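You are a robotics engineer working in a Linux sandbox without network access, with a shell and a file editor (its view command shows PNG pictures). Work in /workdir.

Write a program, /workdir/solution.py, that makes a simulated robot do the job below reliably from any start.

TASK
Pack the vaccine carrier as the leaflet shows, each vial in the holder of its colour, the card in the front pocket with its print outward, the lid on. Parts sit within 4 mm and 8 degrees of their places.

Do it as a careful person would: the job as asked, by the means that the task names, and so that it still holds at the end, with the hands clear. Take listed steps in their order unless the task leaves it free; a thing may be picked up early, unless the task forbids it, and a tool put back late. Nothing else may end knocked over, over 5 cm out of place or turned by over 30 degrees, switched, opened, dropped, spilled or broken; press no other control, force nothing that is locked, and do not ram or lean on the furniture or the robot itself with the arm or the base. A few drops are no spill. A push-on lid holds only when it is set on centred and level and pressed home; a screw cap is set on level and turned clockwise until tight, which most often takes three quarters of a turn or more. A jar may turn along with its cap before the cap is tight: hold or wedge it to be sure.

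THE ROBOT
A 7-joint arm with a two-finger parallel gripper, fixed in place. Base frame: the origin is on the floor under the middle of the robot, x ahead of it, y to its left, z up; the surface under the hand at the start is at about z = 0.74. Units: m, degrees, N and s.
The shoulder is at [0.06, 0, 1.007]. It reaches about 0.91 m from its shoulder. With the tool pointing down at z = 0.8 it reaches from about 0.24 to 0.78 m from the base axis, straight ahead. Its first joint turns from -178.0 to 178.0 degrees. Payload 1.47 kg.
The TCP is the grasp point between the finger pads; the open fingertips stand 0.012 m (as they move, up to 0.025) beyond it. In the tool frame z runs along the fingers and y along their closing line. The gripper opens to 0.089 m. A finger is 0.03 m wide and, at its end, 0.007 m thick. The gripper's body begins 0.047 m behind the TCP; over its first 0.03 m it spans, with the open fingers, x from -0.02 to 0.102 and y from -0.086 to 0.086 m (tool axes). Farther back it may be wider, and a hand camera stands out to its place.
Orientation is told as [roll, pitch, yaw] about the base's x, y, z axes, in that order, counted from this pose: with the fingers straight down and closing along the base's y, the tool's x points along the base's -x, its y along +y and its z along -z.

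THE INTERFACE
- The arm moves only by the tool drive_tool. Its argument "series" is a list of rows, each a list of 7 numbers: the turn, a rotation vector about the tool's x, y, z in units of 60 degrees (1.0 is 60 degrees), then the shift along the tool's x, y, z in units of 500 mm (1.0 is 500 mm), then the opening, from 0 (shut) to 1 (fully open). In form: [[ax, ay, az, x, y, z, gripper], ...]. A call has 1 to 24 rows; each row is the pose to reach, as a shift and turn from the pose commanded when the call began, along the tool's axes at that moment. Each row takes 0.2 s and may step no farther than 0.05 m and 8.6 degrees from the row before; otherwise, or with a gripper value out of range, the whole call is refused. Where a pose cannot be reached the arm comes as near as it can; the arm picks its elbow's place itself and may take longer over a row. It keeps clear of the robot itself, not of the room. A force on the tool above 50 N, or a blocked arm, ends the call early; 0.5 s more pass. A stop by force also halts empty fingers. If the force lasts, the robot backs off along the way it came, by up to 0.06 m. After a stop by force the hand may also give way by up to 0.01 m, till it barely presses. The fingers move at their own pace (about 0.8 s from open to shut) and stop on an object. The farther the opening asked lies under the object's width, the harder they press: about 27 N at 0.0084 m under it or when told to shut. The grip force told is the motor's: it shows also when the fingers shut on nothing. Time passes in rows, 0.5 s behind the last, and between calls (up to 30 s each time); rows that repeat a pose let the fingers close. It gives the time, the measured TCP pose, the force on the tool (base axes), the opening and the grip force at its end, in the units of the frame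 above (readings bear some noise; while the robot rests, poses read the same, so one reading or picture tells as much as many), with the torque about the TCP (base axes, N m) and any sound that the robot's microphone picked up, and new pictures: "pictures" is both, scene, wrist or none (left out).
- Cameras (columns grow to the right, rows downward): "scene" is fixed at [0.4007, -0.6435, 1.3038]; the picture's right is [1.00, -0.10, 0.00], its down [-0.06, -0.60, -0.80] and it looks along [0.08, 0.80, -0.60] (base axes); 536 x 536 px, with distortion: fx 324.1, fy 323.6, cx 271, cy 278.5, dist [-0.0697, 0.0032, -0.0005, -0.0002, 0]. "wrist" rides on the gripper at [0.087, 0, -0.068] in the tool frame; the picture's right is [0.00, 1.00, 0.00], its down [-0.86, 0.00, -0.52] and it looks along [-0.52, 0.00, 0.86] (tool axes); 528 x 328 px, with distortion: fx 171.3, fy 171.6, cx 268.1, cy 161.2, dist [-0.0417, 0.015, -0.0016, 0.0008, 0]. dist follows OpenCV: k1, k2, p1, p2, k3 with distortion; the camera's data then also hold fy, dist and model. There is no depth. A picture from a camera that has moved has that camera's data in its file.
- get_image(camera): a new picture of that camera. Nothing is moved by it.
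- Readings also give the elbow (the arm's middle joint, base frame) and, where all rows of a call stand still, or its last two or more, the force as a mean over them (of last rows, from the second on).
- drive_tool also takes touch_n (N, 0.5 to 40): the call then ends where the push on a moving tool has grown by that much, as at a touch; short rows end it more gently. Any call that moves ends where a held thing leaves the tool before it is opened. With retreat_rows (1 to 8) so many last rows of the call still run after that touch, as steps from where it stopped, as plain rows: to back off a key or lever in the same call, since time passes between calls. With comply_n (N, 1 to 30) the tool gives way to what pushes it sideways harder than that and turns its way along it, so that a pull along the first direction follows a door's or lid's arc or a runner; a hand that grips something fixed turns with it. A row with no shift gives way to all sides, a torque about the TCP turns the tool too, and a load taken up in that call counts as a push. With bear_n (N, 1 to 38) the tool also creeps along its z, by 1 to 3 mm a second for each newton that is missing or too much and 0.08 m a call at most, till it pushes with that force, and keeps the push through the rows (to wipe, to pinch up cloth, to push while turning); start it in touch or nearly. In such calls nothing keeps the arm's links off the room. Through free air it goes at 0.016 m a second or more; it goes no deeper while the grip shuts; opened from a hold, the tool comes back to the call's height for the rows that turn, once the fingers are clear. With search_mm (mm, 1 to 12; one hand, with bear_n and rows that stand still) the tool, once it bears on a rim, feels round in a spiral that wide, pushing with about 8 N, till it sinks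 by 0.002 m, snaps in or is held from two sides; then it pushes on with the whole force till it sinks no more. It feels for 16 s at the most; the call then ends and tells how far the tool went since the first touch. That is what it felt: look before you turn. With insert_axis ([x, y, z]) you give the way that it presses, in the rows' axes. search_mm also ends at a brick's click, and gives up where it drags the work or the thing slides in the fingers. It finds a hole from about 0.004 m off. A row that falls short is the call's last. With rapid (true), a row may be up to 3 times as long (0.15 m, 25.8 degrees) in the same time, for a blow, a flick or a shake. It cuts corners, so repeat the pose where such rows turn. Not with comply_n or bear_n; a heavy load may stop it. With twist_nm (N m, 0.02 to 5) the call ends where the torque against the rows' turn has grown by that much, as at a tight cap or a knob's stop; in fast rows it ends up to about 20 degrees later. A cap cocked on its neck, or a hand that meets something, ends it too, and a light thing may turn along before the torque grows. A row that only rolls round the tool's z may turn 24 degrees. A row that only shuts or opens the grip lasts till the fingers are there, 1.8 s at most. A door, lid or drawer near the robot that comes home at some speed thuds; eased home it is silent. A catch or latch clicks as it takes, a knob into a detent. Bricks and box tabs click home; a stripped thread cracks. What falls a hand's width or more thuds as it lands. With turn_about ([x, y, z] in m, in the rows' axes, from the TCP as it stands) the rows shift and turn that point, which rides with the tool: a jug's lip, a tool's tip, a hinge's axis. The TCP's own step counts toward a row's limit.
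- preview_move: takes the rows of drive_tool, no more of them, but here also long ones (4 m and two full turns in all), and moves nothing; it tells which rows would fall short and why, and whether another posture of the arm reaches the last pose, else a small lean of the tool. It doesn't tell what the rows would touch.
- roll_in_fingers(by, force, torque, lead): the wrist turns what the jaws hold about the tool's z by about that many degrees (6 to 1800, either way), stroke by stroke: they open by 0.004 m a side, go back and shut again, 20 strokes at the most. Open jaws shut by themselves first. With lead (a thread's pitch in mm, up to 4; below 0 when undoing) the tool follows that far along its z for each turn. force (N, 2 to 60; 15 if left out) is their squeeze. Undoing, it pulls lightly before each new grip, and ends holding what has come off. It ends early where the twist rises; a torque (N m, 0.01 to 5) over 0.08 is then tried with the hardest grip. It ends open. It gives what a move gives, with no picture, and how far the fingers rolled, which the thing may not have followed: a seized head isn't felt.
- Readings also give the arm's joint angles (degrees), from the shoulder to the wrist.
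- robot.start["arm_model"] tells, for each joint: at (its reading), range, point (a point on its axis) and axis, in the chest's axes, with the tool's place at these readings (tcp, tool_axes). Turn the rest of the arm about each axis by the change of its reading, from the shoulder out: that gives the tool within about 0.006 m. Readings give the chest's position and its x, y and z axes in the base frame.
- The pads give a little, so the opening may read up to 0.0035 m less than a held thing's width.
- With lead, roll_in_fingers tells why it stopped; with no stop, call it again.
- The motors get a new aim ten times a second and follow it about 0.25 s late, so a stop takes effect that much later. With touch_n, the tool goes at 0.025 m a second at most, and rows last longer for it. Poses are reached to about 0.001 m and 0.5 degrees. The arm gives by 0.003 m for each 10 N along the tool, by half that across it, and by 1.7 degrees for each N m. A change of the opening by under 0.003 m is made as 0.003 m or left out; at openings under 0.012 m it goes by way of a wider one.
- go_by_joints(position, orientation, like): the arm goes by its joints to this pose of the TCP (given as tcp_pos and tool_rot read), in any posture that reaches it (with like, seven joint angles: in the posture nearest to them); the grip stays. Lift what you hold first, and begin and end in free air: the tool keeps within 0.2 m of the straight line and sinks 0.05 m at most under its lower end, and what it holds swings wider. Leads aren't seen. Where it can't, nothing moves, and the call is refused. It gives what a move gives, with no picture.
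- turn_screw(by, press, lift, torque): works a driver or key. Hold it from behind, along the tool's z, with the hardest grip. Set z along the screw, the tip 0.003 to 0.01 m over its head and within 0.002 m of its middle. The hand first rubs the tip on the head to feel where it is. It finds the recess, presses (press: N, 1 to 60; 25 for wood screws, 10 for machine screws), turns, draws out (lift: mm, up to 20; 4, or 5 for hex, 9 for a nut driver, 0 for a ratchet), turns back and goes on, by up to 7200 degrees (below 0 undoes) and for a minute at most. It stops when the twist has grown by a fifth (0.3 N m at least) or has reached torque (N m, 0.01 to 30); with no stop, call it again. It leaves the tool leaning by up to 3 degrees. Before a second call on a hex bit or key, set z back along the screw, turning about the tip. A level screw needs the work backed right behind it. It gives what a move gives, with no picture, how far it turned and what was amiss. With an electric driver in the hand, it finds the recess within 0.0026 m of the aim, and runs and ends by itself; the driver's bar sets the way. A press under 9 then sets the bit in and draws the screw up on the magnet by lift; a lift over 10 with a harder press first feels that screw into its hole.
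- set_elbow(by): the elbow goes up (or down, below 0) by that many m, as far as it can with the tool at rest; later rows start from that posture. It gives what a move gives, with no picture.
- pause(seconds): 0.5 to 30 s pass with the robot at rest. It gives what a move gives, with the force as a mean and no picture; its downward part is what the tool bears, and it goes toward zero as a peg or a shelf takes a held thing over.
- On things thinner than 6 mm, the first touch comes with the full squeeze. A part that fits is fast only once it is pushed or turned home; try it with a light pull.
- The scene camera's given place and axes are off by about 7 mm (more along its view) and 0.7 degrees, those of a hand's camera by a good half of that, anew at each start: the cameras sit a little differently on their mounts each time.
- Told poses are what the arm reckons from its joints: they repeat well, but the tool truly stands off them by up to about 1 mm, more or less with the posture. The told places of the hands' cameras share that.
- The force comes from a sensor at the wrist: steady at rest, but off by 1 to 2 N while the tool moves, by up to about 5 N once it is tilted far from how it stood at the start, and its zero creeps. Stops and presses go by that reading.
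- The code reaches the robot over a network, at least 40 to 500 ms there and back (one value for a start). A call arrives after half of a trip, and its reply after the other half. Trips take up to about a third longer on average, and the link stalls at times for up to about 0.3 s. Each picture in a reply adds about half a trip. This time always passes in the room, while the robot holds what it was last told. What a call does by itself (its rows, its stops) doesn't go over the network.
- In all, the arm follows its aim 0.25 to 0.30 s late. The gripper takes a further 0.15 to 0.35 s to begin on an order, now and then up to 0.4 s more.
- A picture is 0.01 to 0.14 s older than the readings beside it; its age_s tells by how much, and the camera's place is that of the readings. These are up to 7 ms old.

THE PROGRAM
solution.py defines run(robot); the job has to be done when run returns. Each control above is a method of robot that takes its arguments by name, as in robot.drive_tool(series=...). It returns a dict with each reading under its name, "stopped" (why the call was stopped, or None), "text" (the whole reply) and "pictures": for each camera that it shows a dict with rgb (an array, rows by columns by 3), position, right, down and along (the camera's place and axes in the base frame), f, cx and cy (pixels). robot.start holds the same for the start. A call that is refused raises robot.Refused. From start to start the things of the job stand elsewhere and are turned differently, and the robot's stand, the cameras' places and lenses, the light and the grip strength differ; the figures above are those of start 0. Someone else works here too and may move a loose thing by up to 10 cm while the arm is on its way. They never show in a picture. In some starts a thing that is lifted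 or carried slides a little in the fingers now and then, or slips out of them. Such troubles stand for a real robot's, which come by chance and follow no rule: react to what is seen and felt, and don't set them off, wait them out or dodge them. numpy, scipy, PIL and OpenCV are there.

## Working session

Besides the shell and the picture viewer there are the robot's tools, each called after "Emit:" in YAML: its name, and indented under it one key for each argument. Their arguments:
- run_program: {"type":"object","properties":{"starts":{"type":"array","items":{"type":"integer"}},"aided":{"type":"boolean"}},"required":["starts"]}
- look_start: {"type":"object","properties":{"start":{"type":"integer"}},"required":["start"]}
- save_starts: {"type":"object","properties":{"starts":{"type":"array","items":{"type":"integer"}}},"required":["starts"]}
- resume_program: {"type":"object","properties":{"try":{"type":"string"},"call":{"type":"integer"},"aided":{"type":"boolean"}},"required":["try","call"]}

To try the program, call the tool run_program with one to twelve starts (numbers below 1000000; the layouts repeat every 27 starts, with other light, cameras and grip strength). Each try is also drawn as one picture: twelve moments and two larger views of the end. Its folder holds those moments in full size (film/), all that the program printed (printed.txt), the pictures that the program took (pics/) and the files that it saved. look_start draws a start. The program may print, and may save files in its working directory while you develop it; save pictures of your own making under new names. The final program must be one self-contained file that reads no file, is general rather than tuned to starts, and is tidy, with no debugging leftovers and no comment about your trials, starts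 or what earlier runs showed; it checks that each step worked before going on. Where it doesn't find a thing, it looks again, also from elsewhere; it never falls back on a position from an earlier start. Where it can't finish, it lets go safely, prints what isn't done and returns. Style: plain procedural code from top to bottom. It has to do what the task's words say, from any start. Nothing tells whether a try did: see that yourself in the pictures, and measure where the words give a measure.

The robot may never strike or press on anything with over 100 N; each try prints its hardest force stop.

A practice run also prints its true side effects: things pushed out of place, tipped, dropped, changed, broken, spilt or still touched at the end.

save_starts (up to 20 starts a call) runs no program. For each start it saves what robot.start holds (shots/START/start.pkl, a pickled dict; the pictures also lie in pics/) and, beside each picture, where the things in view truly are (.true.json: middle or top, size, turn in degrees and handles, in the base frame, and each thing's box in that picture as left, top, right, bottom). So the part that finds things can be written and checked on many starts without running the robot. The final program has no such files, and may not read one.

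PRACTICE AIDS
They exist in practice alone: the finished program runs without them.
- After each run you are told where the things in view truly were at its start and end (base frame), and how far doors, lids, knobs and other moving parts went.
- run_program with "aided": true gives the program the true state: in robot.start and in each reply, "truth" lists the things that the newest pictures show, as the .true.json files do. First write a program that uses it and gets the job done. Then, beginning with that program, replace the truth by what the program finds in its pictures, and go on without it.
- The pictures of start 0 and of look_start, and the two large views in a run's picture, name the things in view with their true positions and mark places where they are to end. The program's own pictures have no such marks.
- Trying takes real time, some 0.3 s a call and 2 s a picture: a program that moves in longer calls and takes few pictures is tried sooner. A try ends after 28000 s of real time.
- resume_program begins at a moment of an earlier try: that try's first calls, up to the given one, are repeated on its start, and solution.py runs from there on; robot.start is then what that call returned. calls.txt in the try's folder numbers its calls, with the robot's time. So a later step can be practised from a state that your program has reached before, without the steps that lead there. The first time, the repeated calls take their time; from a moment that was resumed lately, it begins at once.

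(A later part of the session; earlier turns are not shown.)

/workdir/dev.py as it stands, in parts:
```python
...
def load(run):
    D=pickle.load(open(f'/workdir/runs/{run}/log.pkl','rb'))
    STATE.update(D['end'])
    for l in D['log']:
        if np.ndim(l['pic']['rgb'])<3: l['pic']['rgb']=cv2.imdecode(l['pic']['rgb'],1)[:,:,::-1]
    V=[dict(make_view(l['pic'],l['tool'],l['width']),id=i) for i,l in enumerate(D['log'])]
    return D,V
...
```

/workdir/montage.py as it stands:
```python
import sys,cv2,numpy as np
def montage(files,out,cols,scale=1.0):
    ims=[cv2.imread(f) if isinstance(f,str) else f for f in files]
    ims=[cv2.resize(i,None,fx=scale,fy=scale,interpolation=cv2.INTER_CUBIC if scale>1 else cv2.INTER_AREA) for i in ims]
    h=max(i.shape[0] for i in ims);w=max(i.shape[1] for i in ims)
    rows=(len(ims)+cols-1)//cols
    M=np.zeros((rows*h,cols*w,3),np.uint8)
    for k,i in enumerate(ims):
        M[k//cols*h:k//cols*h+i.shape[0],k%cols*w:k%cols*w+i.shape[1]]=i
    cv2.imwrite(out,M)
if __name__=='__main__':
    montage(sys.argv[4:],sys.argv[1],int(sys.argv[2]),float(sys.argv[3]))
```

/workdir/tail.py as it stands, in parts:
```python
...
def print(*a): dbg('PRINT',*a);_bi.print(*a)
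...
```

View /workdir/v/a.png

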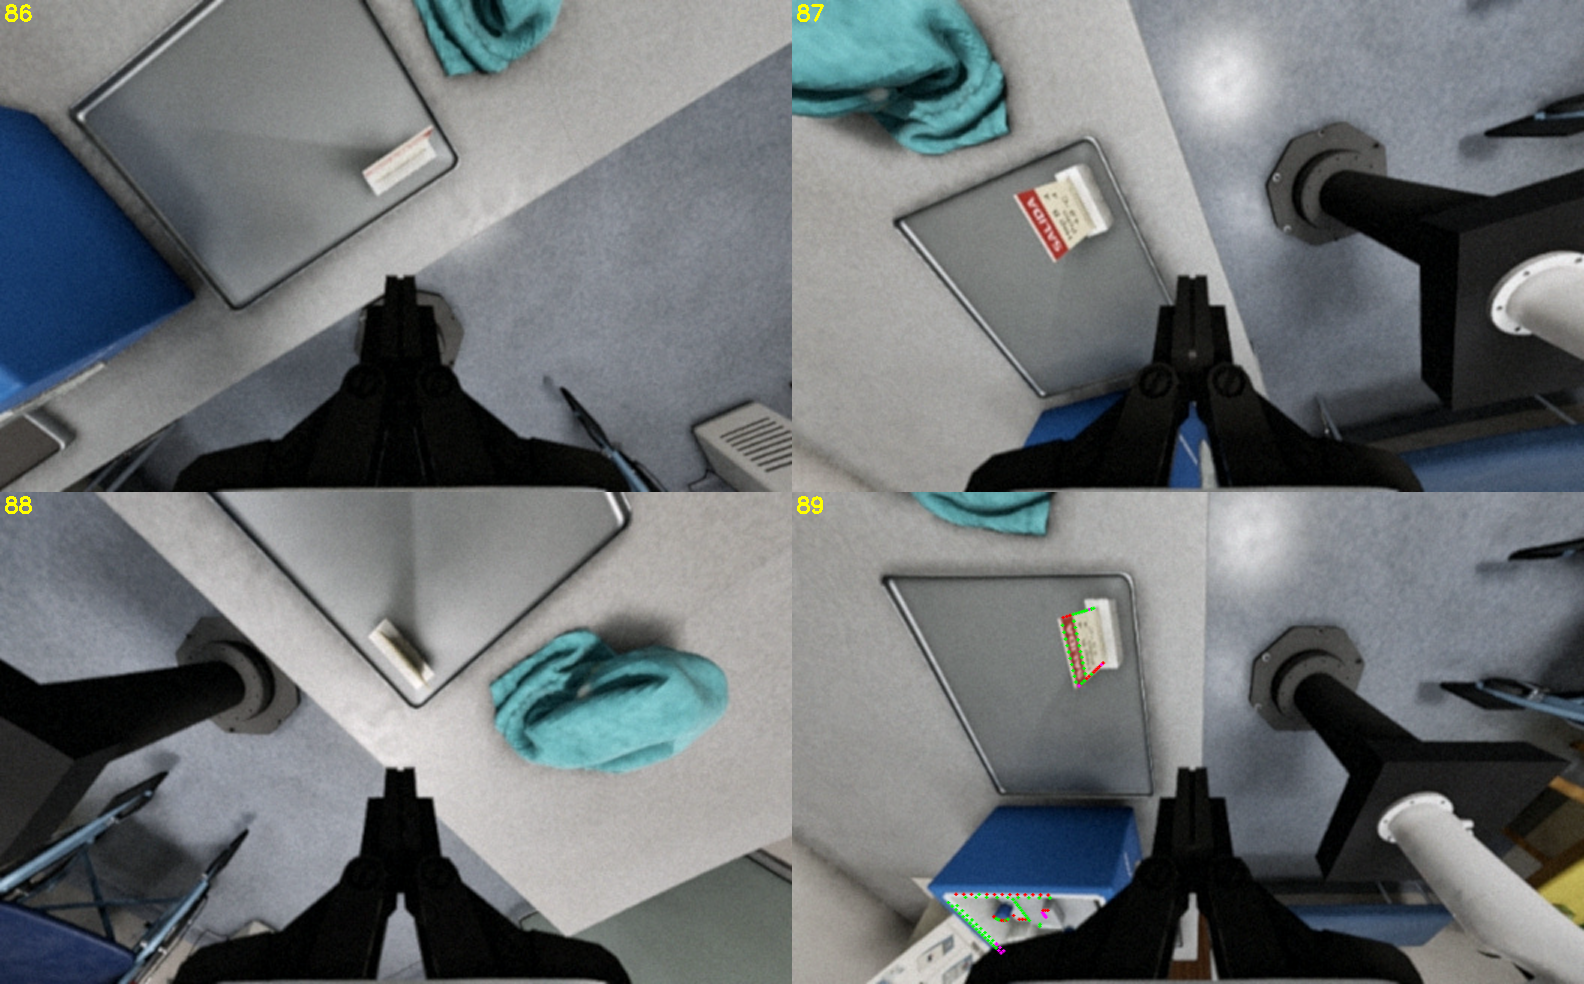

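Emit:
run_program:
  starts: [2031,2032,2033,2034,2035,2036,2037,2038,2039,2040,2041,2042]
  aided: true

```text
start 2031: the program ran to its end; ended at 1015 s after 514 calls; force stops 0; side effects: none; picture: runs/045_start2031/film.png
truly, at the start (base frame, m): vaccine carrier middle [0.607, 0.241, 0.814], turned -91.0 degrees; coolant pack middle [0.472, 0.015, 0.799], turned -90.0 degrees; coolant pack middle [0.534, 0.015, 0.799], turned -90.0 degrees; coolant pack middle [0.596, 0.015, 0.799], turned -90.0 degrees; coolant pack middle [0.658, 0.015, 0.799], turned -90.0 degrees; green vial holder middle [0.482, 0.638, 0.758], turned -90.0 degrees; green-capped vial middle [0.427, 0.69, 0.767], turned -120.0 degrees; green-capped vial middle [0.427, 0.579, 0.767], turned -95.0 degrees; green-capped vial middle [0.427, 0.542, 0.767], turned -70.0 degrees; green-capped vial middle [0.427, 0.468, 0.767], turned -45.0 degrees; orange vial holder middle [0.482, 0.482, 0.758], turned -90.0 degrees; orange-capped vial middle [0.427, 0.653, 0.767], turned -120.0 degrees; orange-capped vial middle [0.427, 0.616, 0.767], turned -95.0 degrees; orange-capped vial middle [0.427, 0.505, 0.767], turned -70.0 degrees; orange-capped vial middle [0.427, 0.431, 0.767], turned -45.0 degrees; carrier thermometer middle [0.524, -0.107, 0.769], turned 77.0 degrees
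truly, at the end (base frame, m): vaccine carrier middle [0.607, 0.241, 0.814], turned -91.0 degrees; record card middle [0.483, 0.244, 0.848], turned -91.0 degrees; carrier lid middle [0.609, 0.241, 0.911], turned -92.0 degrees; coolant tray middle [0.565, -0.065, 0.757], turned -90.0 degrees
Setback: the green holder is not where it was.
The carrier is packed.
END cpu 24 time 1015.1 calls 513 pics 100

start 2032: the program ran to its end; ended at 1147 s after 482 calls; force stops 0; side effects: none; picture: runs/045_start2032/film.png
truly, at the start (base frame, m): vaccine carrier middle [0.524, 0.196, 0.814], turned -92.0 degrees; coolant pack middle [0.422, -0.035, 0.799], turned -90.0 degrees; coolant pack middle [0.484, -0.035, 0.799], turned -90.0 degrees; coolant pack middle [0.546, -0.035, 0.799], turned -90.0 degrees; coolant pack middle [0.608, -0.035, 0.799], turned -90.0 degrees; green vial holder middle [0.43, 0.598, 0.758], turned -87.0 degrees; green-capped vial middle [0.372, 0.647, 0.767], turned -117.0 degrees; green-capped vial middle [0.378, 0.536, 0.767], turned -92.0 degrees; green-capped vial middle [0.379, 0.499, 0.767], turned -67.0 degrees; green-capped vial middle [0.383, 0.425, 0.767], turned -42.0 degrees; orange vial holder middle [0.437, 0.442, 0.758], turned -87.0 degrees; orange-capped vial middle [0.374, 0.61, 0.767], turned -117.0 degrees; orange-capped vial middle [0.376, 0.573, 0.767], turned -92.0 degrees; orange-capped vial middle [0.381, 0.462, 0.767], turned -67.0 degrees; orange-capped vial middle [0.385, 0.388, 0.767], turned -42.0 degrees; carrier thermometer middle [0.472, -0.211, 0.769], turned -93.0 degrees
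truly, at the end (base frame, m): vaccine carrier middle [0.524, 0.196, 0.814], turned -92.0 degrees; record card middle [0.399, 0.2, 0.848], turned -92.0 degrees; carrier lid middle [0.527, 0.195, 0.911], turned -92.0 degrees; coolant tray middle [0.515, -0.115, 0.757], turned -90.0 degrees
The carrier is packed.
END cpu 24 time 1146.4 calls 482 pics 94

start 2033: the program ran to its end; ended at 993 s after 478 calls; force stops 0; side effects: none; picture: runs/045_start2033/film.png
truly, at the start (base frame, m): vaccine carrier middle [0.672, 0.04, 0.814], turned -91.0 degrees; coolant pack middle [0.522, -0.185, 0.799], turned -90.0 degrees; coolant pack middle [0.584, -0.185, 0.799], turned -90.0 degrees; coolant pack middle [0.646, -0.185, 0.799], turned -90.0 degrees; coolant pack middle [0.708, -0.185, 0.799], turned -90.0 degrees; green vial holder middle [0.54, 0.459, 0.758], turned -94.0 degrees; green-capped vial middle [0.489, 0.514, 0.767], turned -124.0 degrees; green-capped vial middle [0.481, 0.404, 0.767], turned -99.0 degrees; green-capped vial middle [0.478, 0.367, 0.767], turned -74.0 degrees; green-capped vial middle [0.473, 0.293, 0.767], turned -49.0 degrees; orange vial holder middle [0.529, 0.303, 0.758], turned -94.0 degrees; orange-capped vial middle [0.486, 0.478, 0.767], turned -124.0 degrees; orange-capped vial middle [0.483, 0.441, 0.767], turned -99.0 degrees; orange-capped vial middle [0.476, 0.33, 0.767], turned -74.0 degrees; orange-capped vial middle [0.47, 0.256, 0.767], turned -49.0 degrees; carrier thermometer middle [0.563, -0.305, 0.769], turned -90.0 degrees
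truly, at the end (base frame, m): vaccine carrier middle [0.672, 0.04, 0.814], turned -91.0 degrees; record card middle [0.549, 0.04, 0.848], turned -90.0 degrees; carrier lid middle [0.675, 0.039, 0.911], turned -90.0 degrees
The carrier is packed.
END cpu 24 time 993.3 calls 478 pics 92

start 2034: the program ran to its end; ended at 943 s after 483 calls; force stops 0; side effects: none; picture: runs/045_start2034/film.png
truly, at the start (base frame, m): vaccine carrier middle [0.678, 0.049, 0.814], turned -87.0 degrees; coolant pack middle [0.572, -0.185, 0.799], turned -90.0 degrees; coolant pack middle [0.634, -0.185, 0.799], turned -90.0 degrees; coolant pack middle [0.696, -0.185, 0.799], turned -90.0 degrees; coolant pack middle [0.758, -0.185, 0.799], turned -90.0 degrees; green vial holder middle [0.584, 0.437, 0.758], turned -92.0 degrees; green-capped vial middle [0.531, 0.491, 0.767], turned -122.0 degrees; green-capped vial middle [0.527, 0.38, 0.767], turned -97.0 degrees; green-capped vial middle [0.526, 0.343, 0.767], turned -72.0 degrees; green-capped vial middle [0.523, 0.269, 0.767], turned -47.0 degrees; orange vial holder middle [0.579, 0.281, 0.758], turned -92.0 degrees; orange-capped vial middle [0.53, 0.454, 0.767], turned -122.0 degrees; orange-capped vial middle [0.529, 0.417, 0.767], turned -97.0 degrees; orange-capped vial middle [0.525, 0.306, 0.767], turned -72.0 degrees; orange-capped vial middle [0.522, 0.232, 0.767], turned -47.0 degrees; carrier thermometer middle [0.613, -0.305, 0.769], turned -90.0 degrees
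truly, at the end (base frame, m): vaccine carrier middle [0.678, 0.049, 0.814], turned -87.0 degrees; record card middle [0.553, 0.043, 0.848], turned -87.0 degrees; carrier lid middle [0.681, 0.049, 0.911], turned 93.0 degrees
The carrier is packed.
END cpu 23 time 943.1 calls 483 pics 93

start 2035: the program ran to its end; ended at 928 s after 463 calls; force stops 0; side effects: none; picture: runs/045_start2035/film.png
truly, at the start (base frame, m): vaccine carrier middle [0.644, 0.189, 0.814], turned -90.0 degrees; coolant pack middle [0.522, -0.035, 0.799], turned -90.0 degrees; coolant pack middle [0.584, -0.035, 0.799], turned -90.0 degrees; coolant pack middle [0.646, -0.035, 0.799], turned -90.0 degrees; coolant pack middle [0.708, -0.035, 0.799], turned -90.0 degrees; green vial holder middle [0.542, 0.571, 0.758], turned -90.0 degrees; green-capped vial middle [0.487, 0.623, 0.767], turned -120.0 degrees; green-capped vial middle [0.487, 0.512, 0.767], turned -95.0 degrees; green-capped vial middle [0.486, 0.475, 0.767], turned -70.0 degrees; green-capped vial middle [0.486, 0.401, 0.767], turned -45.0 degrees; orange vial holder middle [0.541, 0.415, 0.758], turned -90.0 degrees; orange-capped vial middle [0.487, 0.586, 0.767], turned -120.0 degrees; orange-capped vial middle [0.487, 0.549, 0.767], turned -95.0 degrees; orange-capped vial middle [0.486, 0.438, 0.767], turned -70.0 degrees; orange-capped vial middle [0.485, 0.364, 0.767], turned -45.0 degrees; carrier thermometer middle [0.511, -0.135, 0.769], turned 170.0 degrees
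truly, at the end (base frame, m): vaccine carrier middle [0.644, 0.189, 0.814], turned -90.0 degrees; coolant pack middle [0.522, -0.035, 0.799], turned -90.0 degrees; coolant pack middle [0.584, -0.035, 0.799], turned -90.0 degrees; coolant pack middle [0.646, -0.035, 0.799], turned -90.0 degrees; coolant pack middle [0.708, -0.035, 0.799], turned -90.0 degrees; green-capped vial middle [0.613, 0.205, 0.812], turned 88.0 degrees; green-capped vial middle [0.512, 0.46, 0.755], turned -123.0 degrees; orange vial holder middle [0.682, 0.189, 0.799], turned -91.0 degrees; orange-capped vial middle [0.682, 0.236, 0.812], turned -90.0 degrees; orange-capped vial middle [0.682, 0.204, 0.812], turned -101.0 degrees; orange-capped vial middle [0.682, 0.173, 0.812], turned -72.0 degrees; carrier thermometer middle [0.511, -0.135, 0.769], turned 170.0 degrees; foam cover middle [0.67, -0.195, 0.76], turned -90.0 degrees; record card middle [0.515, -0.215, 0.799], turned -90.0 degrees; carrier lid middle [0.72, 0.49, 0.773], turned -90.0 degrees; coolant tray middle [0.615, -0.115, 0.757], turned -90.0 degrees
Setback: the orange holder slipped out of the fingers.
Setback: the green vial slipped out of the fingers.
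Setback: no green vial is to be seen.
Setback: no green vial is to be seen.
Setback: no green vial is to be seen.
Setback: no green vial is to be seen.
Setback: no green vial is to be seen.
Setback: no green vial is to be seen.
Setback: no green vial is to be seen.
Not done: green vial, thermometer, pack, pack, pack, pack, cover, card, lid.
END cpu 29 time 927.5 calls 455 pics 135

start 2036: the program ran to its end; ended at 1110 s after 514 calls; force stops 0; side effects: none; picture: runs/045_start2036/film.png
truly, at the start (base frame, m): vaccine carrier middle [0.713, 0.146, 0.814], turned -91.0 degrees; coolant pack middle [0.572, -0.085, 0.799], turned -90.0 degrees; coolant pack middle [0.634, -0.085, 0.799], turned -90.0 degrees; coolant pack middle [0.696, -0.085, 0.799], turned -90.0 degrees; coolant pack middle [0.758, -0.085, 0.799], turned -90.0 degrees; green vial holder middle [0.592, 0.558, 0.758], turned -90.0 degrees; green-capped vial middle [0.536, 0.61, 0.767], turned -120.0 degrees; green-capped vial middle [0.537, 0.499, 0.767], turned -95.0 degrees; green-capped vial middle [0.537, 0.462, 0.767], turned -70.0 degrees; green-capped vial middle [0.537, 0.388, 0.767], turned -45.0 degrees; orange vial holder middle [0.592, 0.402, 0.758], turned -90.0 degrees; orange-capped vial middle [0.537, 0.573, 0.767], turned -120.0 degrees; orange-capped vial middle [0.537, 0.536, 0.767], turned -95.0 degrees; orange-capped vial middle [0.537, 0.425, 0.767], turned -70.0 degrees; orange-capped vial middle [0.537, 0.351, 0.767], turned -45.0 degrees; carrier thermometer middle [0.584, -0.188, 0.769], turned -11.0 degrees
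truly, at the end (base frame, m): vaccine carrier middle [0.713, 0.146, 0.814], turned -91.0 degrees; record card middle [0.588, 0.15, 0.848], turned -91.0 degrees; carrier lid middle [0.716, 0.147, 0.911], turned -91.0 degrees
Setback: the lid slipped out of the fingers.
The carrier is packed.
END cpu 23 time 1109.9 calls 513 pics 102

start 2037: the program ran to its end; ended at 780 s after 342 calls; force stops 0; side effects: none; picture: runs/045_start2037/film.png
truly, at the start (base frame, m): vaccine carrier middle [0.65, 0.098, 0.814], turned -93.0 degrees; coolant pack middle [0.522, -0.135, 0.799], turned -90.0 degrees; coolant pack middle [0.584, -0.135, 0.799], turned -90.0 degrees; coolant pack middle [0.646, -0.135, 0.799], turned -90.0 degrees; coolant pack middle [0.708, -0.135, 0.799], turned -90.0 degrees; green vial holder middle [0.545, 0.499, 0.758], turned -90.0 degrees; green-capped vial middle [0.49, 0.551, 0.767], turned -120.0 degrees; green-capped vial middle [0.491, 0.44, 0.767], turned -95.0 degrees; green-capped vial middle [0.491, 0.403, 0.767], turned -70.0 degrees; green-capped vial middle [0.491, 0.329, 0.767], turned -45.0 degrees; orange vial holder middle [0.546, 0.343, 0.758], turned -90.0 degrees; orange-capped vial middle [0.49, 0.514, 0.767], turned -120.0 degrees; orange-capped vial middle [0.49, 0.477, 0.767], turned -95.0 degrees; orange-capped vial middle [0.491, 0.366, 0.767], turned -70.0 degrees; orange-capped vial middle [0.491, 0.292, 0.767], turned -45.0 degrees; carrier thermometer middle [0.563, -0.255, 0.769], turned -90.0 degrees
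truly, at the end (base frame, m): vaccine carrier middle [0.65, 0.098, 0.814], turned -93.0 degrees; coolant pack middle [0.522, -0.135, 0.799], turned -90.0 degrees; coolant pack middle [0.584, -0.135, 0.799], turned -90.0 degrees; coolant pack middle [0.646, -0.135, 0.799], turned -90.0 degrees; coolant pack middle [0.708, -0.135, 0.799], turned -90.0 degrees; green vial holder middle [0.619, 0.099, 0.799], turned -93.0 degrees; green-capped vial middle [0.49, 0.551, 0.767], turned -120.0 degrees; green-capped vial middle [0.491, 0.44, 0.767], turned -95.0 degrees; green-capped vial middle [0.491, 0.403, 0.767], turned -70.0 degrees; green-capped vial middle [0.491, 0.329, 0.767], turned -45.0 degrees; orange vial holder middle [0.691, 0.097, 0.799], turned -93.0 degrees; orange-capped vial middle [0.49, 0.514, 0.767], turned -120.0 degrees; orange-capped vial middle [0.49, 0.477, 0.767], turned -95.0 degrees; orange-capped vial middle [0.491, 0.292, 0.767], turned -45.0 degrees; carrier thermometer middle [0.563, -0.255, 0.769], turned -90.0 degrees; foam cover middle [0.67, -0.295, 0.76], turned -90.0 degrees
Setback: the orange holder is not seen in its place.
Setback: no orange vial is to be seen.
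Setback: no orange vial is to be seen.
Setback: the orange vial is not where it was.
Setback: the orange vial is not where it was.
Setback: the orange vial is not where it was.
Setback: the orange vial is not where it was.
Setback: the orange vial is not seen in its place.
Not done: orange vial, orange vial, orange vial, orange vial, green vial, green vial, green vial, green vial, thermometer, pack, pack, pack, pack, cover, card, lid.
END cpu 27 time 779.6 calls 341 pics 116

start 2038: the program ran to its end; ended at 1010 s after 482 calls; force stops 0; side effects: none; picture: runs/045_start2038/film.png
truly, at the start (base frame, m): vaccine carrier middle [0.603, 0.094, 0.814], turned -88.0 degrees; coolant pack middle [0.472, -0.135, 0.799], turned -90.0 degrees; coolant pack middle [0.534, -0.135, 0.799], turned -90.0 degrees; coolant pack middle [0.596, -0.135, 0.799], turned -90.0 degrees; coolant pack middle [0.658, -0.135, 0.799], turned -90.0 degrees; green vial holder middle [0.482, 0.488, 0.758], turned -90.0 degrees; green-capped vial middle [0.427, 0.54, 0.767], turned -120.0 degrees; green-capped vial middle [0.427, 0.429, 0.767], turned -95.0 degrees; green-capped vial middle [0.427, 0.392, 0.767], turned -70.0 degrees; green-capped vial middle [0.427, 0.318, 0.767], turned -45.0 degrees; orange vial holder middle [0.482, 0.332, 0.758], turned -90.0 degrees; orange-capped vial middle [0.427, 0.503, 0.767], turned -120.0 degrees; orange-capped vial middle [0.427, 0.466, 0.767], turned -95.0 degrees; orange-capped vial middle [0.427, 0.355, 0.767], turned -70.0 degrees; orange-capped vial middle [0.427, 0.281, 0.767], turned -45.0 degrees; carrier thermometer middle [0.505, -0.243, 0.769], turned -47.0 degrees
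truly, at the end (base frame, m): vaccine carrier middle [0.602, 0.094, 0.814], turned -88.0 degrees; record card middle [0.479, 0.089, 0.848], turned -88.0 degrees; carrier lid middle [0.605, 0.094, 0.911], turned -88.0 degrees
The carrier is packed.
END cpu 24 time 1009.8 calls 482 pics 93

start 2039: the program ran to its end; ended at 936 s after 491 calls; force stops 0; side effects: none; picture: runs/045_start2039/film.png
truly, at the start (base frame, m): vaccine carrier middle [0.605, 0.1, 0.814], turned -90.0 degrees; coolant pack middle [0.472, -0.135, 0.799], turned -90.0 degrees; coolant pack middle [0.534, -0.135, 0.799], turned -90.0 degrees; coolant pack middle [0.596, -0.135, 0.799], turned -90.0 degrees; coolant pack middle [0.658, -0.135, 0.799], turned -90.0 degrees; green vial holder middle [0.487, 0.5, 0.758], turned -92.0 degrees; green-capped vial middle [0.434, 0.554, 0.767], turned -122.0 degrees; green-capped vial middle [0.43, 0.443, 0.767], turned -97.0 degrees; green-capped vial middle [0.429, 0.406, 0.767], turned -72.0 degrees; green-capped vial middle [0.426, 0.332, 0.767], turned -47.0 degrees; orange vial holder middle [0.482, 0.344, 0.758], turned -92.0 degrees; orange-capped vial middle [0.433, 0.517, 0.767], turned -122.0 degrees; orange-capped vial middle [0.432, 0.48, 0.767], turned -97.0 degrees; orange-capped vial middle [0.428, 0.369, 0.767], turned -72.0 degrees; orange-capped vial middle [0.425, 0.295, 0.767], turned -47.0 degrees; carrier thermometer middle [0.514, -0.275, 0.769], turned 69.0 degrees
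truly, at the end (base frame, m): vaccine carrier middle [0.605, 0.1, 0.814], turned -90.0 degrees; record card middle [0.481, 0.101, 0.848], turned -90.0 degrees; carrier lid middle [0.608, 0.099, 0.911], turned -90.0 degrees
The carrier is packed.
END cpu 26 time 935.5 calls 491 pics 97

start 2040: the program ran to its end; ended at 937 s after 482 calls; force stops 0; side effects: none; picture: runs/045_start2040/film.png
truly, at the start (base frame, m): vaccine carrier middle [0.595, 0.154, 0.814], turned -87.0 degrees; coolant pack middle [0.472, -0.085, 0.799], turned -90.0 degrees; coolant pack middle [0.534, -0.085, 0.799], turned -90.0 degrees; coolant pack middle [0.596, -0.085, 0.799], turned -90.0 degrees; coolant pack middle [0.658, -0.085, 0.799], turned -90.0 degrees; green vial holder middle [0.487, 0.571, 0.758], turned -91.0 degrees; green-capped vial middle [0.433, 0.624, 0.767], turned -121.0 degrees; green-capped vial middle [0.431, 0.513, 0.767], turned -96.0 degrees; green-capped vial middle [0.431, 0.476, 0.767], turned -71.0 degrees; green-capped vial middle [0.43, 0.402, 0.767], turned -46.0 degrees; orange vial holder middle [0.485, 0.415, 0.758], turned -91.0 degrees; orange-capped vial middle [0.433, 0.587, 0.767], turned -121.0 degrees; orange-capped vial middle [0.432, 0.55, 0.767], turned -96.0 degrees; orange-capped vial middle [0.43, 0.439, 0.767], turned -71.0 degrees; orange-capped vial middle [0.429, 0.365, 0.767], turned -46.0 degrees; carrier thermometer middle [0.513, -0.188, 0.769], turned 159.0 degrees
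truly, at the end (base frame, m): vaccine carrier middle [0.595, 0.154, 0.814], turned -87.0 degrees; record card middle [0.47, 0.15, 0.848], turned -88.0 degrees; carrier lid middle [0.598, 0.155, 0.911], turned -88.0 degrees; coolant tray middle [0.565, -0.165, 0.757], turned -90.0 degrees
The carrier is packed.
END cpu 23 time 936.7 calls 482 pics 94

start 2041: the program ran to its end; ended at 263 s after 99 calls; force stops 0; side effects: none; picture: runs/045_start2041/film.png
truly, at the start (base frame, m): vaccine carrier middle [0.69, 0.153, 0.814], turned -93.0 degrees; coolant pack middle [0.572, -0.085, 0.799], turned -90.0 degrees; coolant pack middle [0.634, -0.085, 0.799], turned -90.0 degrees; coolant pack middle [0.696, -0.085, 0.799], turned -90.0 degrees; coolant pack middle [0.758, -0.085, 0.799], turned -90.0 degrees; green vial holder middle [0.582, 0.538, 0.758], turned -90.0 degrees; green-capped vial middle [0.527, 0.59, 0.767], turned -120.0 degrees; green-capped vial middle [0.527, 0.479, 0.767], turned -95.0 degrees; green-capped vial middle [0.527, 0.442, 0.767], turned -70.0 degrees; green-capped vial middle [0.527, 0.368, 0.767], turned -45.0 degrees; orange vial holder middle [0.582, 0.382, 0.758], turned -90.0 degrees; orange-capped vial middle [0.527, 0.553, 0.767], turned -120.0 degrees; orange-capped vial middle [0.527, 0.516, 0.767], turned -95.0 degrees; orange-capped vial middle [0.527, 0.405, 0.767], turned -70.0 degrees; orange-capped vial middle [0.527, 0.331, 0.767], turned -45.0 degrees; carrier thermometer middle [0.604, -0.248, 0.769], turned 129.0 degrees
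truly, at the end (base frame, m): vaccine carrier middle [0.69, 0.153, 0.814], turned -93.0 degrees; coolant pack middle [0.572, -0.085, 0.799], turned -90.0 degrees; coolant pack middle [0.634, -0.085, 0.799], turned -90.0 degrees; coolant pack middle [0.696, -0.085, 0.799], turned -90.0 degrees; coolant pack middle [0.758, -0.085, 0.799], turned -90.0 degrees; green vial holder middle [0.582, 0.538, 0.758], turned -90.0 degrees; green-capped vial middle [0.527, 0.59, 0.767], turned -120.0 degrees; green-capped vial middle [0.527, 0.479, 0.767], turned -95.0 degrees; green-capped vial middle [0.527, 0.442, 0.767], turned -70.0 degrees; green-capped vial middle [0.527, 0.368, 0.767], turned -45.0 degrees; orange vial holder middle [0.582, 0.382, 0.758], turned -90.0 degrees; orange-capped vial middle [0.527, 0.553, 0.767], turned -120.0 degrees; orange-capped vial middle [0.527, 0.516, 0.767], turned -95.0 degrees; orange-capped vial middle [0.527, 0.405, 0.767], turned -70.0 degrees; orange-capped vial middle [0.527, 0.331, 0.767], turned -45.0 degrees; carrier thermometer middle [0.604, -0.248, 0.769], turned 129.0 degrees
Setback: the pictures of the carrier do not agree.
Setback: the pictures of the carrier do not agree.
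Setback: the pictures of the carrier do not agree.
Setback: the pictures of the carrier do not agree.
Setback: the pictures of the carrier do not agree.
Setback: the pictures of the carrier do not agree.
Setback: the pictures of the carrier do not agree.
Not done: orange holder, green holder, orange vial, orange vial, orange vial, orange vial, green vial, green vial, green vial, green vial, thermometer, pack, pack, pack, pack, cover, card, lid.
END cpu 8 time 262.4 calls 93 pics 42

start 2042: the program ran to its end; ended at 848 s after 368 calls; force stops 0; side effects: none; picture: runs/045_start2042/film.png
truly, at the start (base frame, m): vaccine carrier middle [0.6, 0.096, 0.814], turned -88.0 degrees; coolant pack middle [0.472, -0.135, 0.799], turned -90.0 degrees; coolant pack middle [0.534, -0.135, 0.799], turned -90.0 degrees; coolant pack middle [0.596, -0.135, 0.799], turned -90.0 degrees; coolant pack middle [0.658, -0.135, 0.799], turned -90.0 degrees; green vial holder middle [0.483, 0.483, 0.758], turned -92.0 degrees; green-capped vial middle [0.43, 0.537, 0.767], turned -122.0 degrees; green-capped vial middle [0.426, 0.426, 0.767], turned -97.0 degrees; green-capped vial middle [0.425, 0.389, 0.767], turned -72.0 degrees; green-capped vial middle [0.422, 0.316, 0.767], turned -47.0 degrees; orange vial holder middle [0.477, 0.327, 0.758], turned -92.0 degrees; orange-capped vial middle [0.429, 0.5, 0.767], turned -122.0 degrees; orange-capped vial middle [0.427, 0.463, 0.767], turned -97.0 degrees; orange-capped vial middle [0.423, 0.353, 0.767], turned -72.0 degrees; orange-capped vial middle [0.42, 0.279, 0.767], turned -47.0 degrees; carrier thermometer middle [0.504, -0.241, 0.769], turned -164.0 degrees
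truly, at the end (base frame, m): vaccine carrier middle [0.6, 0.096, 0.814], turned -88.0 degrees; coolant pack middle [0.472, -0.135, 0.799], turned -90.0 degrees; coolant pack middle [0.534, -0.135, 0.799], turned -90.0 degrees; coolant pack middle [0.596, -0.135, 0.799], turned -90.0 degrees; coolant pack middle [0.658, -0.135, 0.799], turned -90.0 degrees; green vial holder middle [0.568, 0.096, 0.799], turned -88.0 degrees; green-capped vial middle [0.43, 0.537, 0.767], turned -122.0 degrees; green-capped vial middle [0.426, 0.426, 0.767], turned -97.0 degrees; green-capped vial middle [0.425, 0.389, 0.767], turned -72.0 degrees; green-capped vial middle [0.422, 0.316, 0.767], turned -47.0 degrees; orange vial holder middle [0.639, 0.098, 0.799], turned 92.0 degrees; orange-capped vial middle [0.64, 0.051, 0.812], turned 150.0 degrees; orange-capped vial middle [0.427, 0.463, 0.767], turned -97.0 degrees; orange-capped vial middle [0.424, 0.351, 0.767], turned -73.0 degrees; orange-capped vial middle [0.42, 0.279, 0.767], turned -47.0 degrees; carrier thermometer middle [0.504, -0.241, 0.769], turned -164.0 degrees
Setback: the orange vial is not seen in its place.
Setback: the orange vial is not where it was.
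Setback: the orange vial is not where it was.
Setback: the orange vial is not where it was.
Setback: the orange vial is not where it was.
Setback: the orange vial is not where it was.
Setback: the arm fell short of its goal.
Setback: the arm fell short of its goal.
Not done: orange vial, orange vial, orange vial, orange vial, green vial, green vial, green vial, green vial, thermometer, pack, pack, pack, pack, cover, card, lid.
END cpu 28 time 847.9 calls 368 pics 122
```

```bash
cd /workdir && grep "fit find_carrier\|search" runs/045_start2041/dbg.txt | head -6 | cut -c1-200; grep -n "orange" runs/045_start2037/dbg.txt | grep "fit\|search\|PRINT" | head -24 | cut -c1-220;  grep -n "orange vial\|fell short" runs/045_start2042/dbg.txt | grep "fit\|search\|PRINT" | head -30 | cut -c1-200
python3 - <<'E'
from dev import *
ims=[]
for r,ids in (('045_start2041',(1,3)),('045_start2037',(8,13)),('045_start2042',(8,20))):
    D,V=load(r)
    for i in ids:
        im=np.ascontiguousarray(D['log'][i]['pic']['rgb'][:,:,::-1]);cv2.putText(im,r[-4:]+' %d'%i,(4,20),0,.7,(0,255,255),2);ims.append(im)
montage(ims,'v/a.png',2)
E
```

```text
  search empty carrier [0] (0.7028 0.1488 0.7438 y-2.6 t0.0) e0.93 c0.75 n101
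  fit find_carrier empty carrier [0, 1, 2, 3, 4, 5] (0.6971 0.1502 0.7435 y-2.1 t0.0) e0.44 c0.58 n864 d [-5.8, 1.2, -0.2] [0.0, 0.0, 0.5]
  fit find_carrier empty carrier [0, 1, 2, 3, 4, 5] (0.6939 0.1527 0.7411 y-2.3 t0.0) e0.65 c0.88 n862 d [-3.2, 2.3, -2.5] [0.0, 0.0, -0.2]
  search empty carrier [6] (0.7028 0.1487 0.7441 y-2.6 t0.0) e0.95 c0.75 n101
  fit find_carrier empty carrier [6, 7, 8, 9, 10, 11] (0.6977 0.1502 0.7452 y-2.1 t0.0) e0.40 c0.62 n860 d [-5.2, 1.3, 1.1] [0.0, 0.0, 0.6]
  fit find_carrier empty carrier [6, 7, 8, 9, 10, 11] (0.6943 0.1527 0.7420 y-2.3 t0.0) e0.67 c0.88 n860 d [-3.5, 2.4, -3.2] [0.0, 0.0, -0.2]
19:  search orange holder [7, 6] 
21:  search orange vial [7, 6] 
27:  search orange holder [9, 8] (0.5473 0.3446 0.7440 y0.2 t0.0) e0.91 c0.68 n132
29:  search orange vial [9, 8] 
35:  search orange vial [7, 10, 6, 12, 11] 
36:  search orange vial [9, 8, 13, 14] 
39:  fit refit orange holder [15] (0.5480 0.3444 0.7437 y0.1 t0.0) e0.82 c0.45 n80 d [0.7, -0.2, -0.3] [0.0, 0.0, -0.1]
41:  fit pick orange holder [16] (0.5474 0.3443 0.7439 y-0.1 t0.0) e0.97 c1.00 n76 d [-0.6, -0.1, 0.2] [0.0, 0.0, -0.2]
42:  fit refit orange holder [15, 16] (0.5475 0.3445 0.7441 y-0.0 t0.0) e0.90 c0.68 n156 d [-0.5, 0.1, 0.4] [0.0, 0.0, -0.1]
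47:  fit fit_held orange holder [17] (0.6915 0.0959 0.9021 y-2.5 t3.3) e0.95 c0.73 n66 d [0.2, 0.2, -0.2] [-0.1, -0.0, 0.2]
53:  fit fit_held orange holder [18] (0.6919 0.0957 0.9017 y-3.0 t3.1) e0.95 c0.73 n66 d [0.5, -0.1, -0.3] [-0.2, -0.0, 0.2]
60:  fit seated orange holder [19] (0.6905 0.0961 0.7850 y-3.2 t0.4) e0.87 c0.00 n76 d [-1.0, -0.3, 0.8] [-0.4, -0.2, -0.3]
63:  fit seated orange holder [19, 20] (0.6904 0.0955 0.7841 y-3.2 t0.4) e0.85 c0.05 n156 d [-0.3, -0.3, -0.1] [-0.3, -0.3, -0.1]
66:  fit seated orange holder [19, 20, 21] (0.6907 0.0957 0.7843 y-3.1 t0.8) e0.83 c0.09 n236 d [-0.8, 0.3, 0.2] [-0.5, -0.6, -0.0]
68:PRINT Setback: the orange holder is not seen in its place.
71:  fit refit orange holder [22] (0.6912 0.0957 0.7856 y-3.2 t0.8) e0.97 c0.45 n76 d [0.5, 0.0, 1.3] [-0.0, 0.0, -0.1]
73:  fit pick orange holder [23] (0.6912 0.0957 0.7855 y-3.2 t0.8) e1.00 c1.00 n15 d [-0.0, -0.0, -0.1] [-0.0, -0.0, 0.0]
74:  fit refit orange holder [22, 23] (0.6910 0.0957 0.7856 y-3.0 t0.8) e0.96 c0.57 n91 d [-0.2, -0.0, 0.1] [-0.0, -0.0, 0.3]
79:  fit fit_held orange holder [24] (0.6920 0.0955 0.9004 y-2.8 t0.4) e1.00 c1.00 n4 d [-0.2, 0.9, -1.4] [-0.3, 0.1, 0.1]
86:  fit seated orange holder [25] (0.6929 0.0961 0.7850 y-2.8 t0.7) e0.82 c0.50 n22 d [2.2, 0.1, 0.6] [-0.7, 0.2, 0.3]
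87:  fit refit orange holder [25] (0.6930 0.0964 0.7843 y-2.8 t0.0) e0.82 c0.50 n22 d [2.3, 0.4, 0.0] [0.0, 0.0, 0.3]
113:  search orange vial [31, 30] 
114:  search orange vial [33, 32] 
120:  search orange vial [31, 34, 30, 36, 35] 
20:  search orange vial [7, 6] 
28:  search orange vial [9, 8] (0.4283 0.5002 0.7439 y0.0 t0.0) e0.80 c0.33 n90
34:  search orange vial [7, 10, 6, 12, 11] 
35:  search orange vial [9, 8, 13, 14] 
38:  fit review orange vial [15] (0.4289 0.4998 0.7442 y0.0 t0.0) e0.72 c0.22 n50 d [0.6, -0.4, 0.3] [0.0, 0.0, 0.0]
72:  fit review orange vial [22] (0.4286 0.5004 0.7449 y0.0 t0.0) e0.79 c0.11 n42 d [0.3, 0.2, 1.0] [0.0, 0.0, 0.0]
93:  fit refit orange vial [26] (0.4282 0.5004 0.7445 y0.0 t0.0) e0.83 c0.78 n36 d [-0.1, 0.3, 0.6] [0.0, 0.0, 0.0]
95:  fit pick orange vial [27] (0.4283 0.5006 0.7432 y0.0 t0.0) e0.89 c1.00 n47 d [0.1, 0.2, -1.3] [0.0, 0.0, 0.0]
96:  fit refit orange vial [26, 27] (0.4281 0.5003 0.7424 y0.0 t0.0) e0.87 c0.89 n83 d [-0.0, -0.1, -2.1] [0.0, 0.0, 0.0]
110:  fit seated orange vial [30] (0.6408 0.0522 0.7884 y2.5 t1.4) e0.69 c0.00 n29 d [0.4, 0.3, 0.0] [0.8, 1.2, 0.0]
113:  fit seated orange vial [30, 31] (0.6406 0.0514 0.7885 y2.4 t1.5) e0.72 c0.33 n54 d [0.2, -0.7, 0.2] [-0.3, 1.5, 0.0]
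116:  fit seated orange vial [30, 31, 32] (0.6405 0.0520 0.7879 y2.5 t1.3) e0.72 c0.22 n79 d [0.1, 0.1, -0.4] [0.2, 1.3, -0.0]
118:PRINT Setback: the orange vial is not seen in its place.
121:  fit seated orange vial [33] (0.6410 0.0521 0.7884 y2.4 t0.1) e0.64 c0.22 n25 d [0.8, 0.1, 0.1] [0.0, 0.1, -0.0]
124:  fit seated orange vial [33, 34] (0.6413 0.0515 0.7878 y2.4 t0.6) e0.74 c0.33 n50 d [1.1, -0.7, -0.4] [-0.5, 0.3, 0.0]
127:  fit seated orange vial [33, 34, 35] (0.6412 0.0516 0.7885 y2.4 t0.4) e0.73 c0.26 n75 d [1.0, -0.2, 0.3] [-0.4, 0.2, -0.0]
132:  search orange vial [36, 37, 38] 
137:  search orange vial [40, 39] 
138:  search orange vial [42, 41] (0.4272 0.4631 0.7442 y0.0 t0.0) e0.81 c0.22 n67; (0.4201 0.2799 0.7454 y0.0 t0.0) e0.79 c0.22 n34
144:  search orange vial [40, 43, 39, 45, 44] 
145:  search orange vial [42, 41, 46, 47] 
148:  fit refit orange vial [48] (0.6417 0.0516 0.7889 y2.4 t0.4) e0.65 c0.00 n26 d [0.5, 0.0, 0.4] [-0.0, -0.0, 0.0]
149:PRINT Setback: the orange vial is not where it was.
152:  fit seated orange vial [49] (0.6424 0.0519 0.7883 y2.5 t0.9) e0.65 c0.11 n26 d [2.2, -0.4, 0.2] [-0.2, -0.9, -0.0]
155:  fit seated orange vial [49, 50] (0.6424 0.0515 0.7882 y2.4 t0.8) e0.70 c0.17 n53 d [2.3, -0.8, 0.0] [-0.5, -0.7, -0.0]
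158:  fit seated orange vial [49, 50, 51] (0.6421 0.0516 0.7883 y2.5 t0.8) e0.71 c0.11 n78 d [2.1, -0.3, 0.0] [-0.5, -0.7, -0.0]
163:  search orange vial [52, 53, 54] 
167:  search orange vial [55, 56, 57] 
172:  search orange vial [59, 58] 
173:  search orange vial [61, 60] 
```

View /workdir/v/a.png

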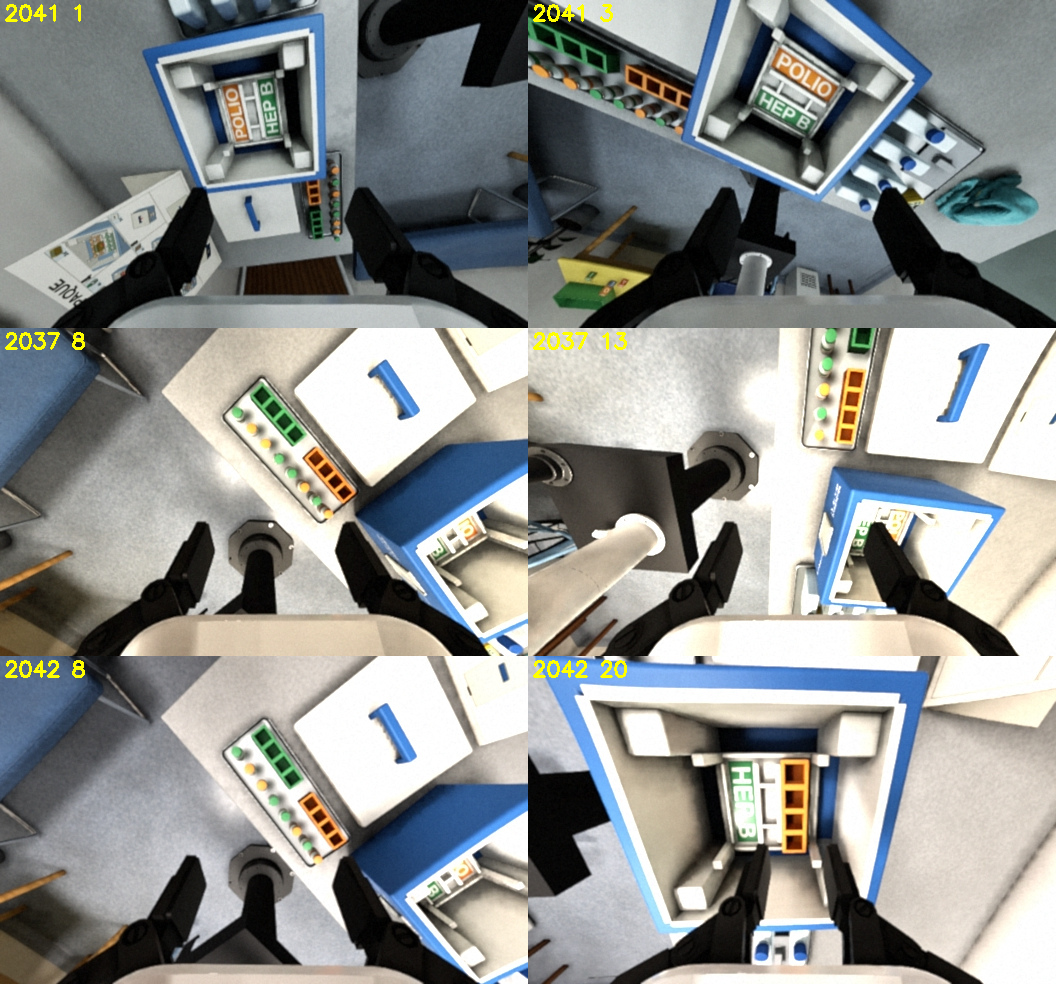

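```bash
cd /workdir && ls runs/045_start2037/ runs/045_start2037/pics | head -20; cat > t41.py <<'E'
from dev import *
import os
out=[]
for d in sorted(glob.glob('runs/04[2-5]_*')):
    D=pickle.load(open(d+'/log.pkl','rb'))
    ims=[cv2.imdecode(l['pic']['rgb'],1)[:,:,::-1] for l in D['log'][:10]]
    clip=[(im.max(2)>=252).mean() for im in ims];mean=[im.mean() for im in ims]
    m=D['end']['mount']
    out.append((np.mean(mean),d[5:],np.round(mean).astype(int)[[0,2,4,6,8,9]].tolist(),round(np.mean(clip),2),np.round(m[:3,3]*1000,1).tolist(),np.round(Rotation.from_matrix(m[:3,:3]).as_rotvec(degrees=True),1).tolist()))
out.sort()
for o in out[:5]+out[-10:]: print(round(o[0]),*o[1:])
print(np.std([o[4]+o[5] for o in out],0),np.abs([o[4]+o[5] for o in out]).max(0))
print([round(o[0]) for o in out])
E
python3 t41.py
```

```text
runs/045_start2037/:
calls.txt
dbg.txt
film
film.png
log.pkl
pics
printed.txt
solution.py

runs/045_start2037/pics:
000_scene.json
000_scene.png
000_wrist.json
000_wrist.png
005_wrist.json
005_wrist.png
008_wrist.json
008_wrist.png
010_wrist.json
89 042_start1022 [83, 97, 80, 90, 87, 87] 0.0 [-3.8, -1.0, 1.1] [-0.3, 0.0, 0.4]
97 042_start1019 [93, 103, 90, 98, 86, 91] 0.0 [2.1, -7.8, 0.0] [-0.4, -0.4, 0.5]
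102 043_start2019 [99, 108, 98, 108, 90, 96] 0.0 [-1.2, 0.1, 1.8] [-0.5, -0.2, -0.2]
104 044_start2025 [101, 119, 99, 90, 91, 104] 0.01 [0.7, 0.1, 6.8] [0.0, 0.2, -0.2]
105 042_start2003 [98, 115, 95, 107, 95, 105] 0.0 [-1.1, 3.0, 4.9] [-0.2, 0.1, 0.1]
130 043_start2009 [114, 158, 136, 127, 110, 124] 0.03 [-1.8, 0.2, -4.8] [-0.1, 0.1, -0.3]
130 044_start2023 [132, 135, 118, 140, 116, 121] 0.02 [-0.5, 1.9, -3.9] [-0.4, 0.2, 0.1]
134 043_start2013 [130, 138, 134, 134, 139, 134] 0.06 [1.6, -0.9, -7.2] [0.0, 0.1, -0.3]
134 042_start2008 [128, 151, 122, 136, 122, 136] 0.03 [3.0, 0.6, -7.9] [0.3, 0.0, -0.1]
134 044_start2013 [130, 138, 135, 134, 140, 134] 0.06 [1.6, -0.8, -7.2] [0.0, 0.1, -0.3]
135 045_start2034 [119, 147, 129, 138, 127, 127] 0.06 [0.8, -1.8, -3.2] [0.2, 0.1, -0.1]
141 044_start2022 [141, 143, 136, 148, 130, 132] 0.09 [-0.5, -4.1, -3.4] [-0.4, -0.1, 0.2]
143 044_start2029 [126, 145, 130, 155, 136, 148] 0.05 [1.3, -1.2, -3.1] [0.4, 0.1, 0.6]
161 045_start2042 [155, 164, 162, 176, 145, 152] 0.21 [-0.8, -3.3, -1.8] [-0.4, -0.0, -0.3]
170 045_start2037 [162, 173, 173, 189, 149, 155] 0.3 [-4.9, -2.2, -7.2] [-0.4, 0.2, 0.0]
[2.16848882 2.39932626 4.47447574 0.25725582 0.23760962 0.2936835 ] [6.  7.8 8.6 0.6 0.7 0.7]
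[89, 97, 102, 104, 105, 107, 107, 109, 110, 110, 111, 111, 111, 113, 114, 114, 114, 115, 115, 115, 116, 116, 116, 117, 120, 120, 121, 121, 123, 123, 123, 124, 124, 125, 127, 128, 129, 129, 130, 130, 134, 134, 134, 135, 141, 143, 161, 170]
```

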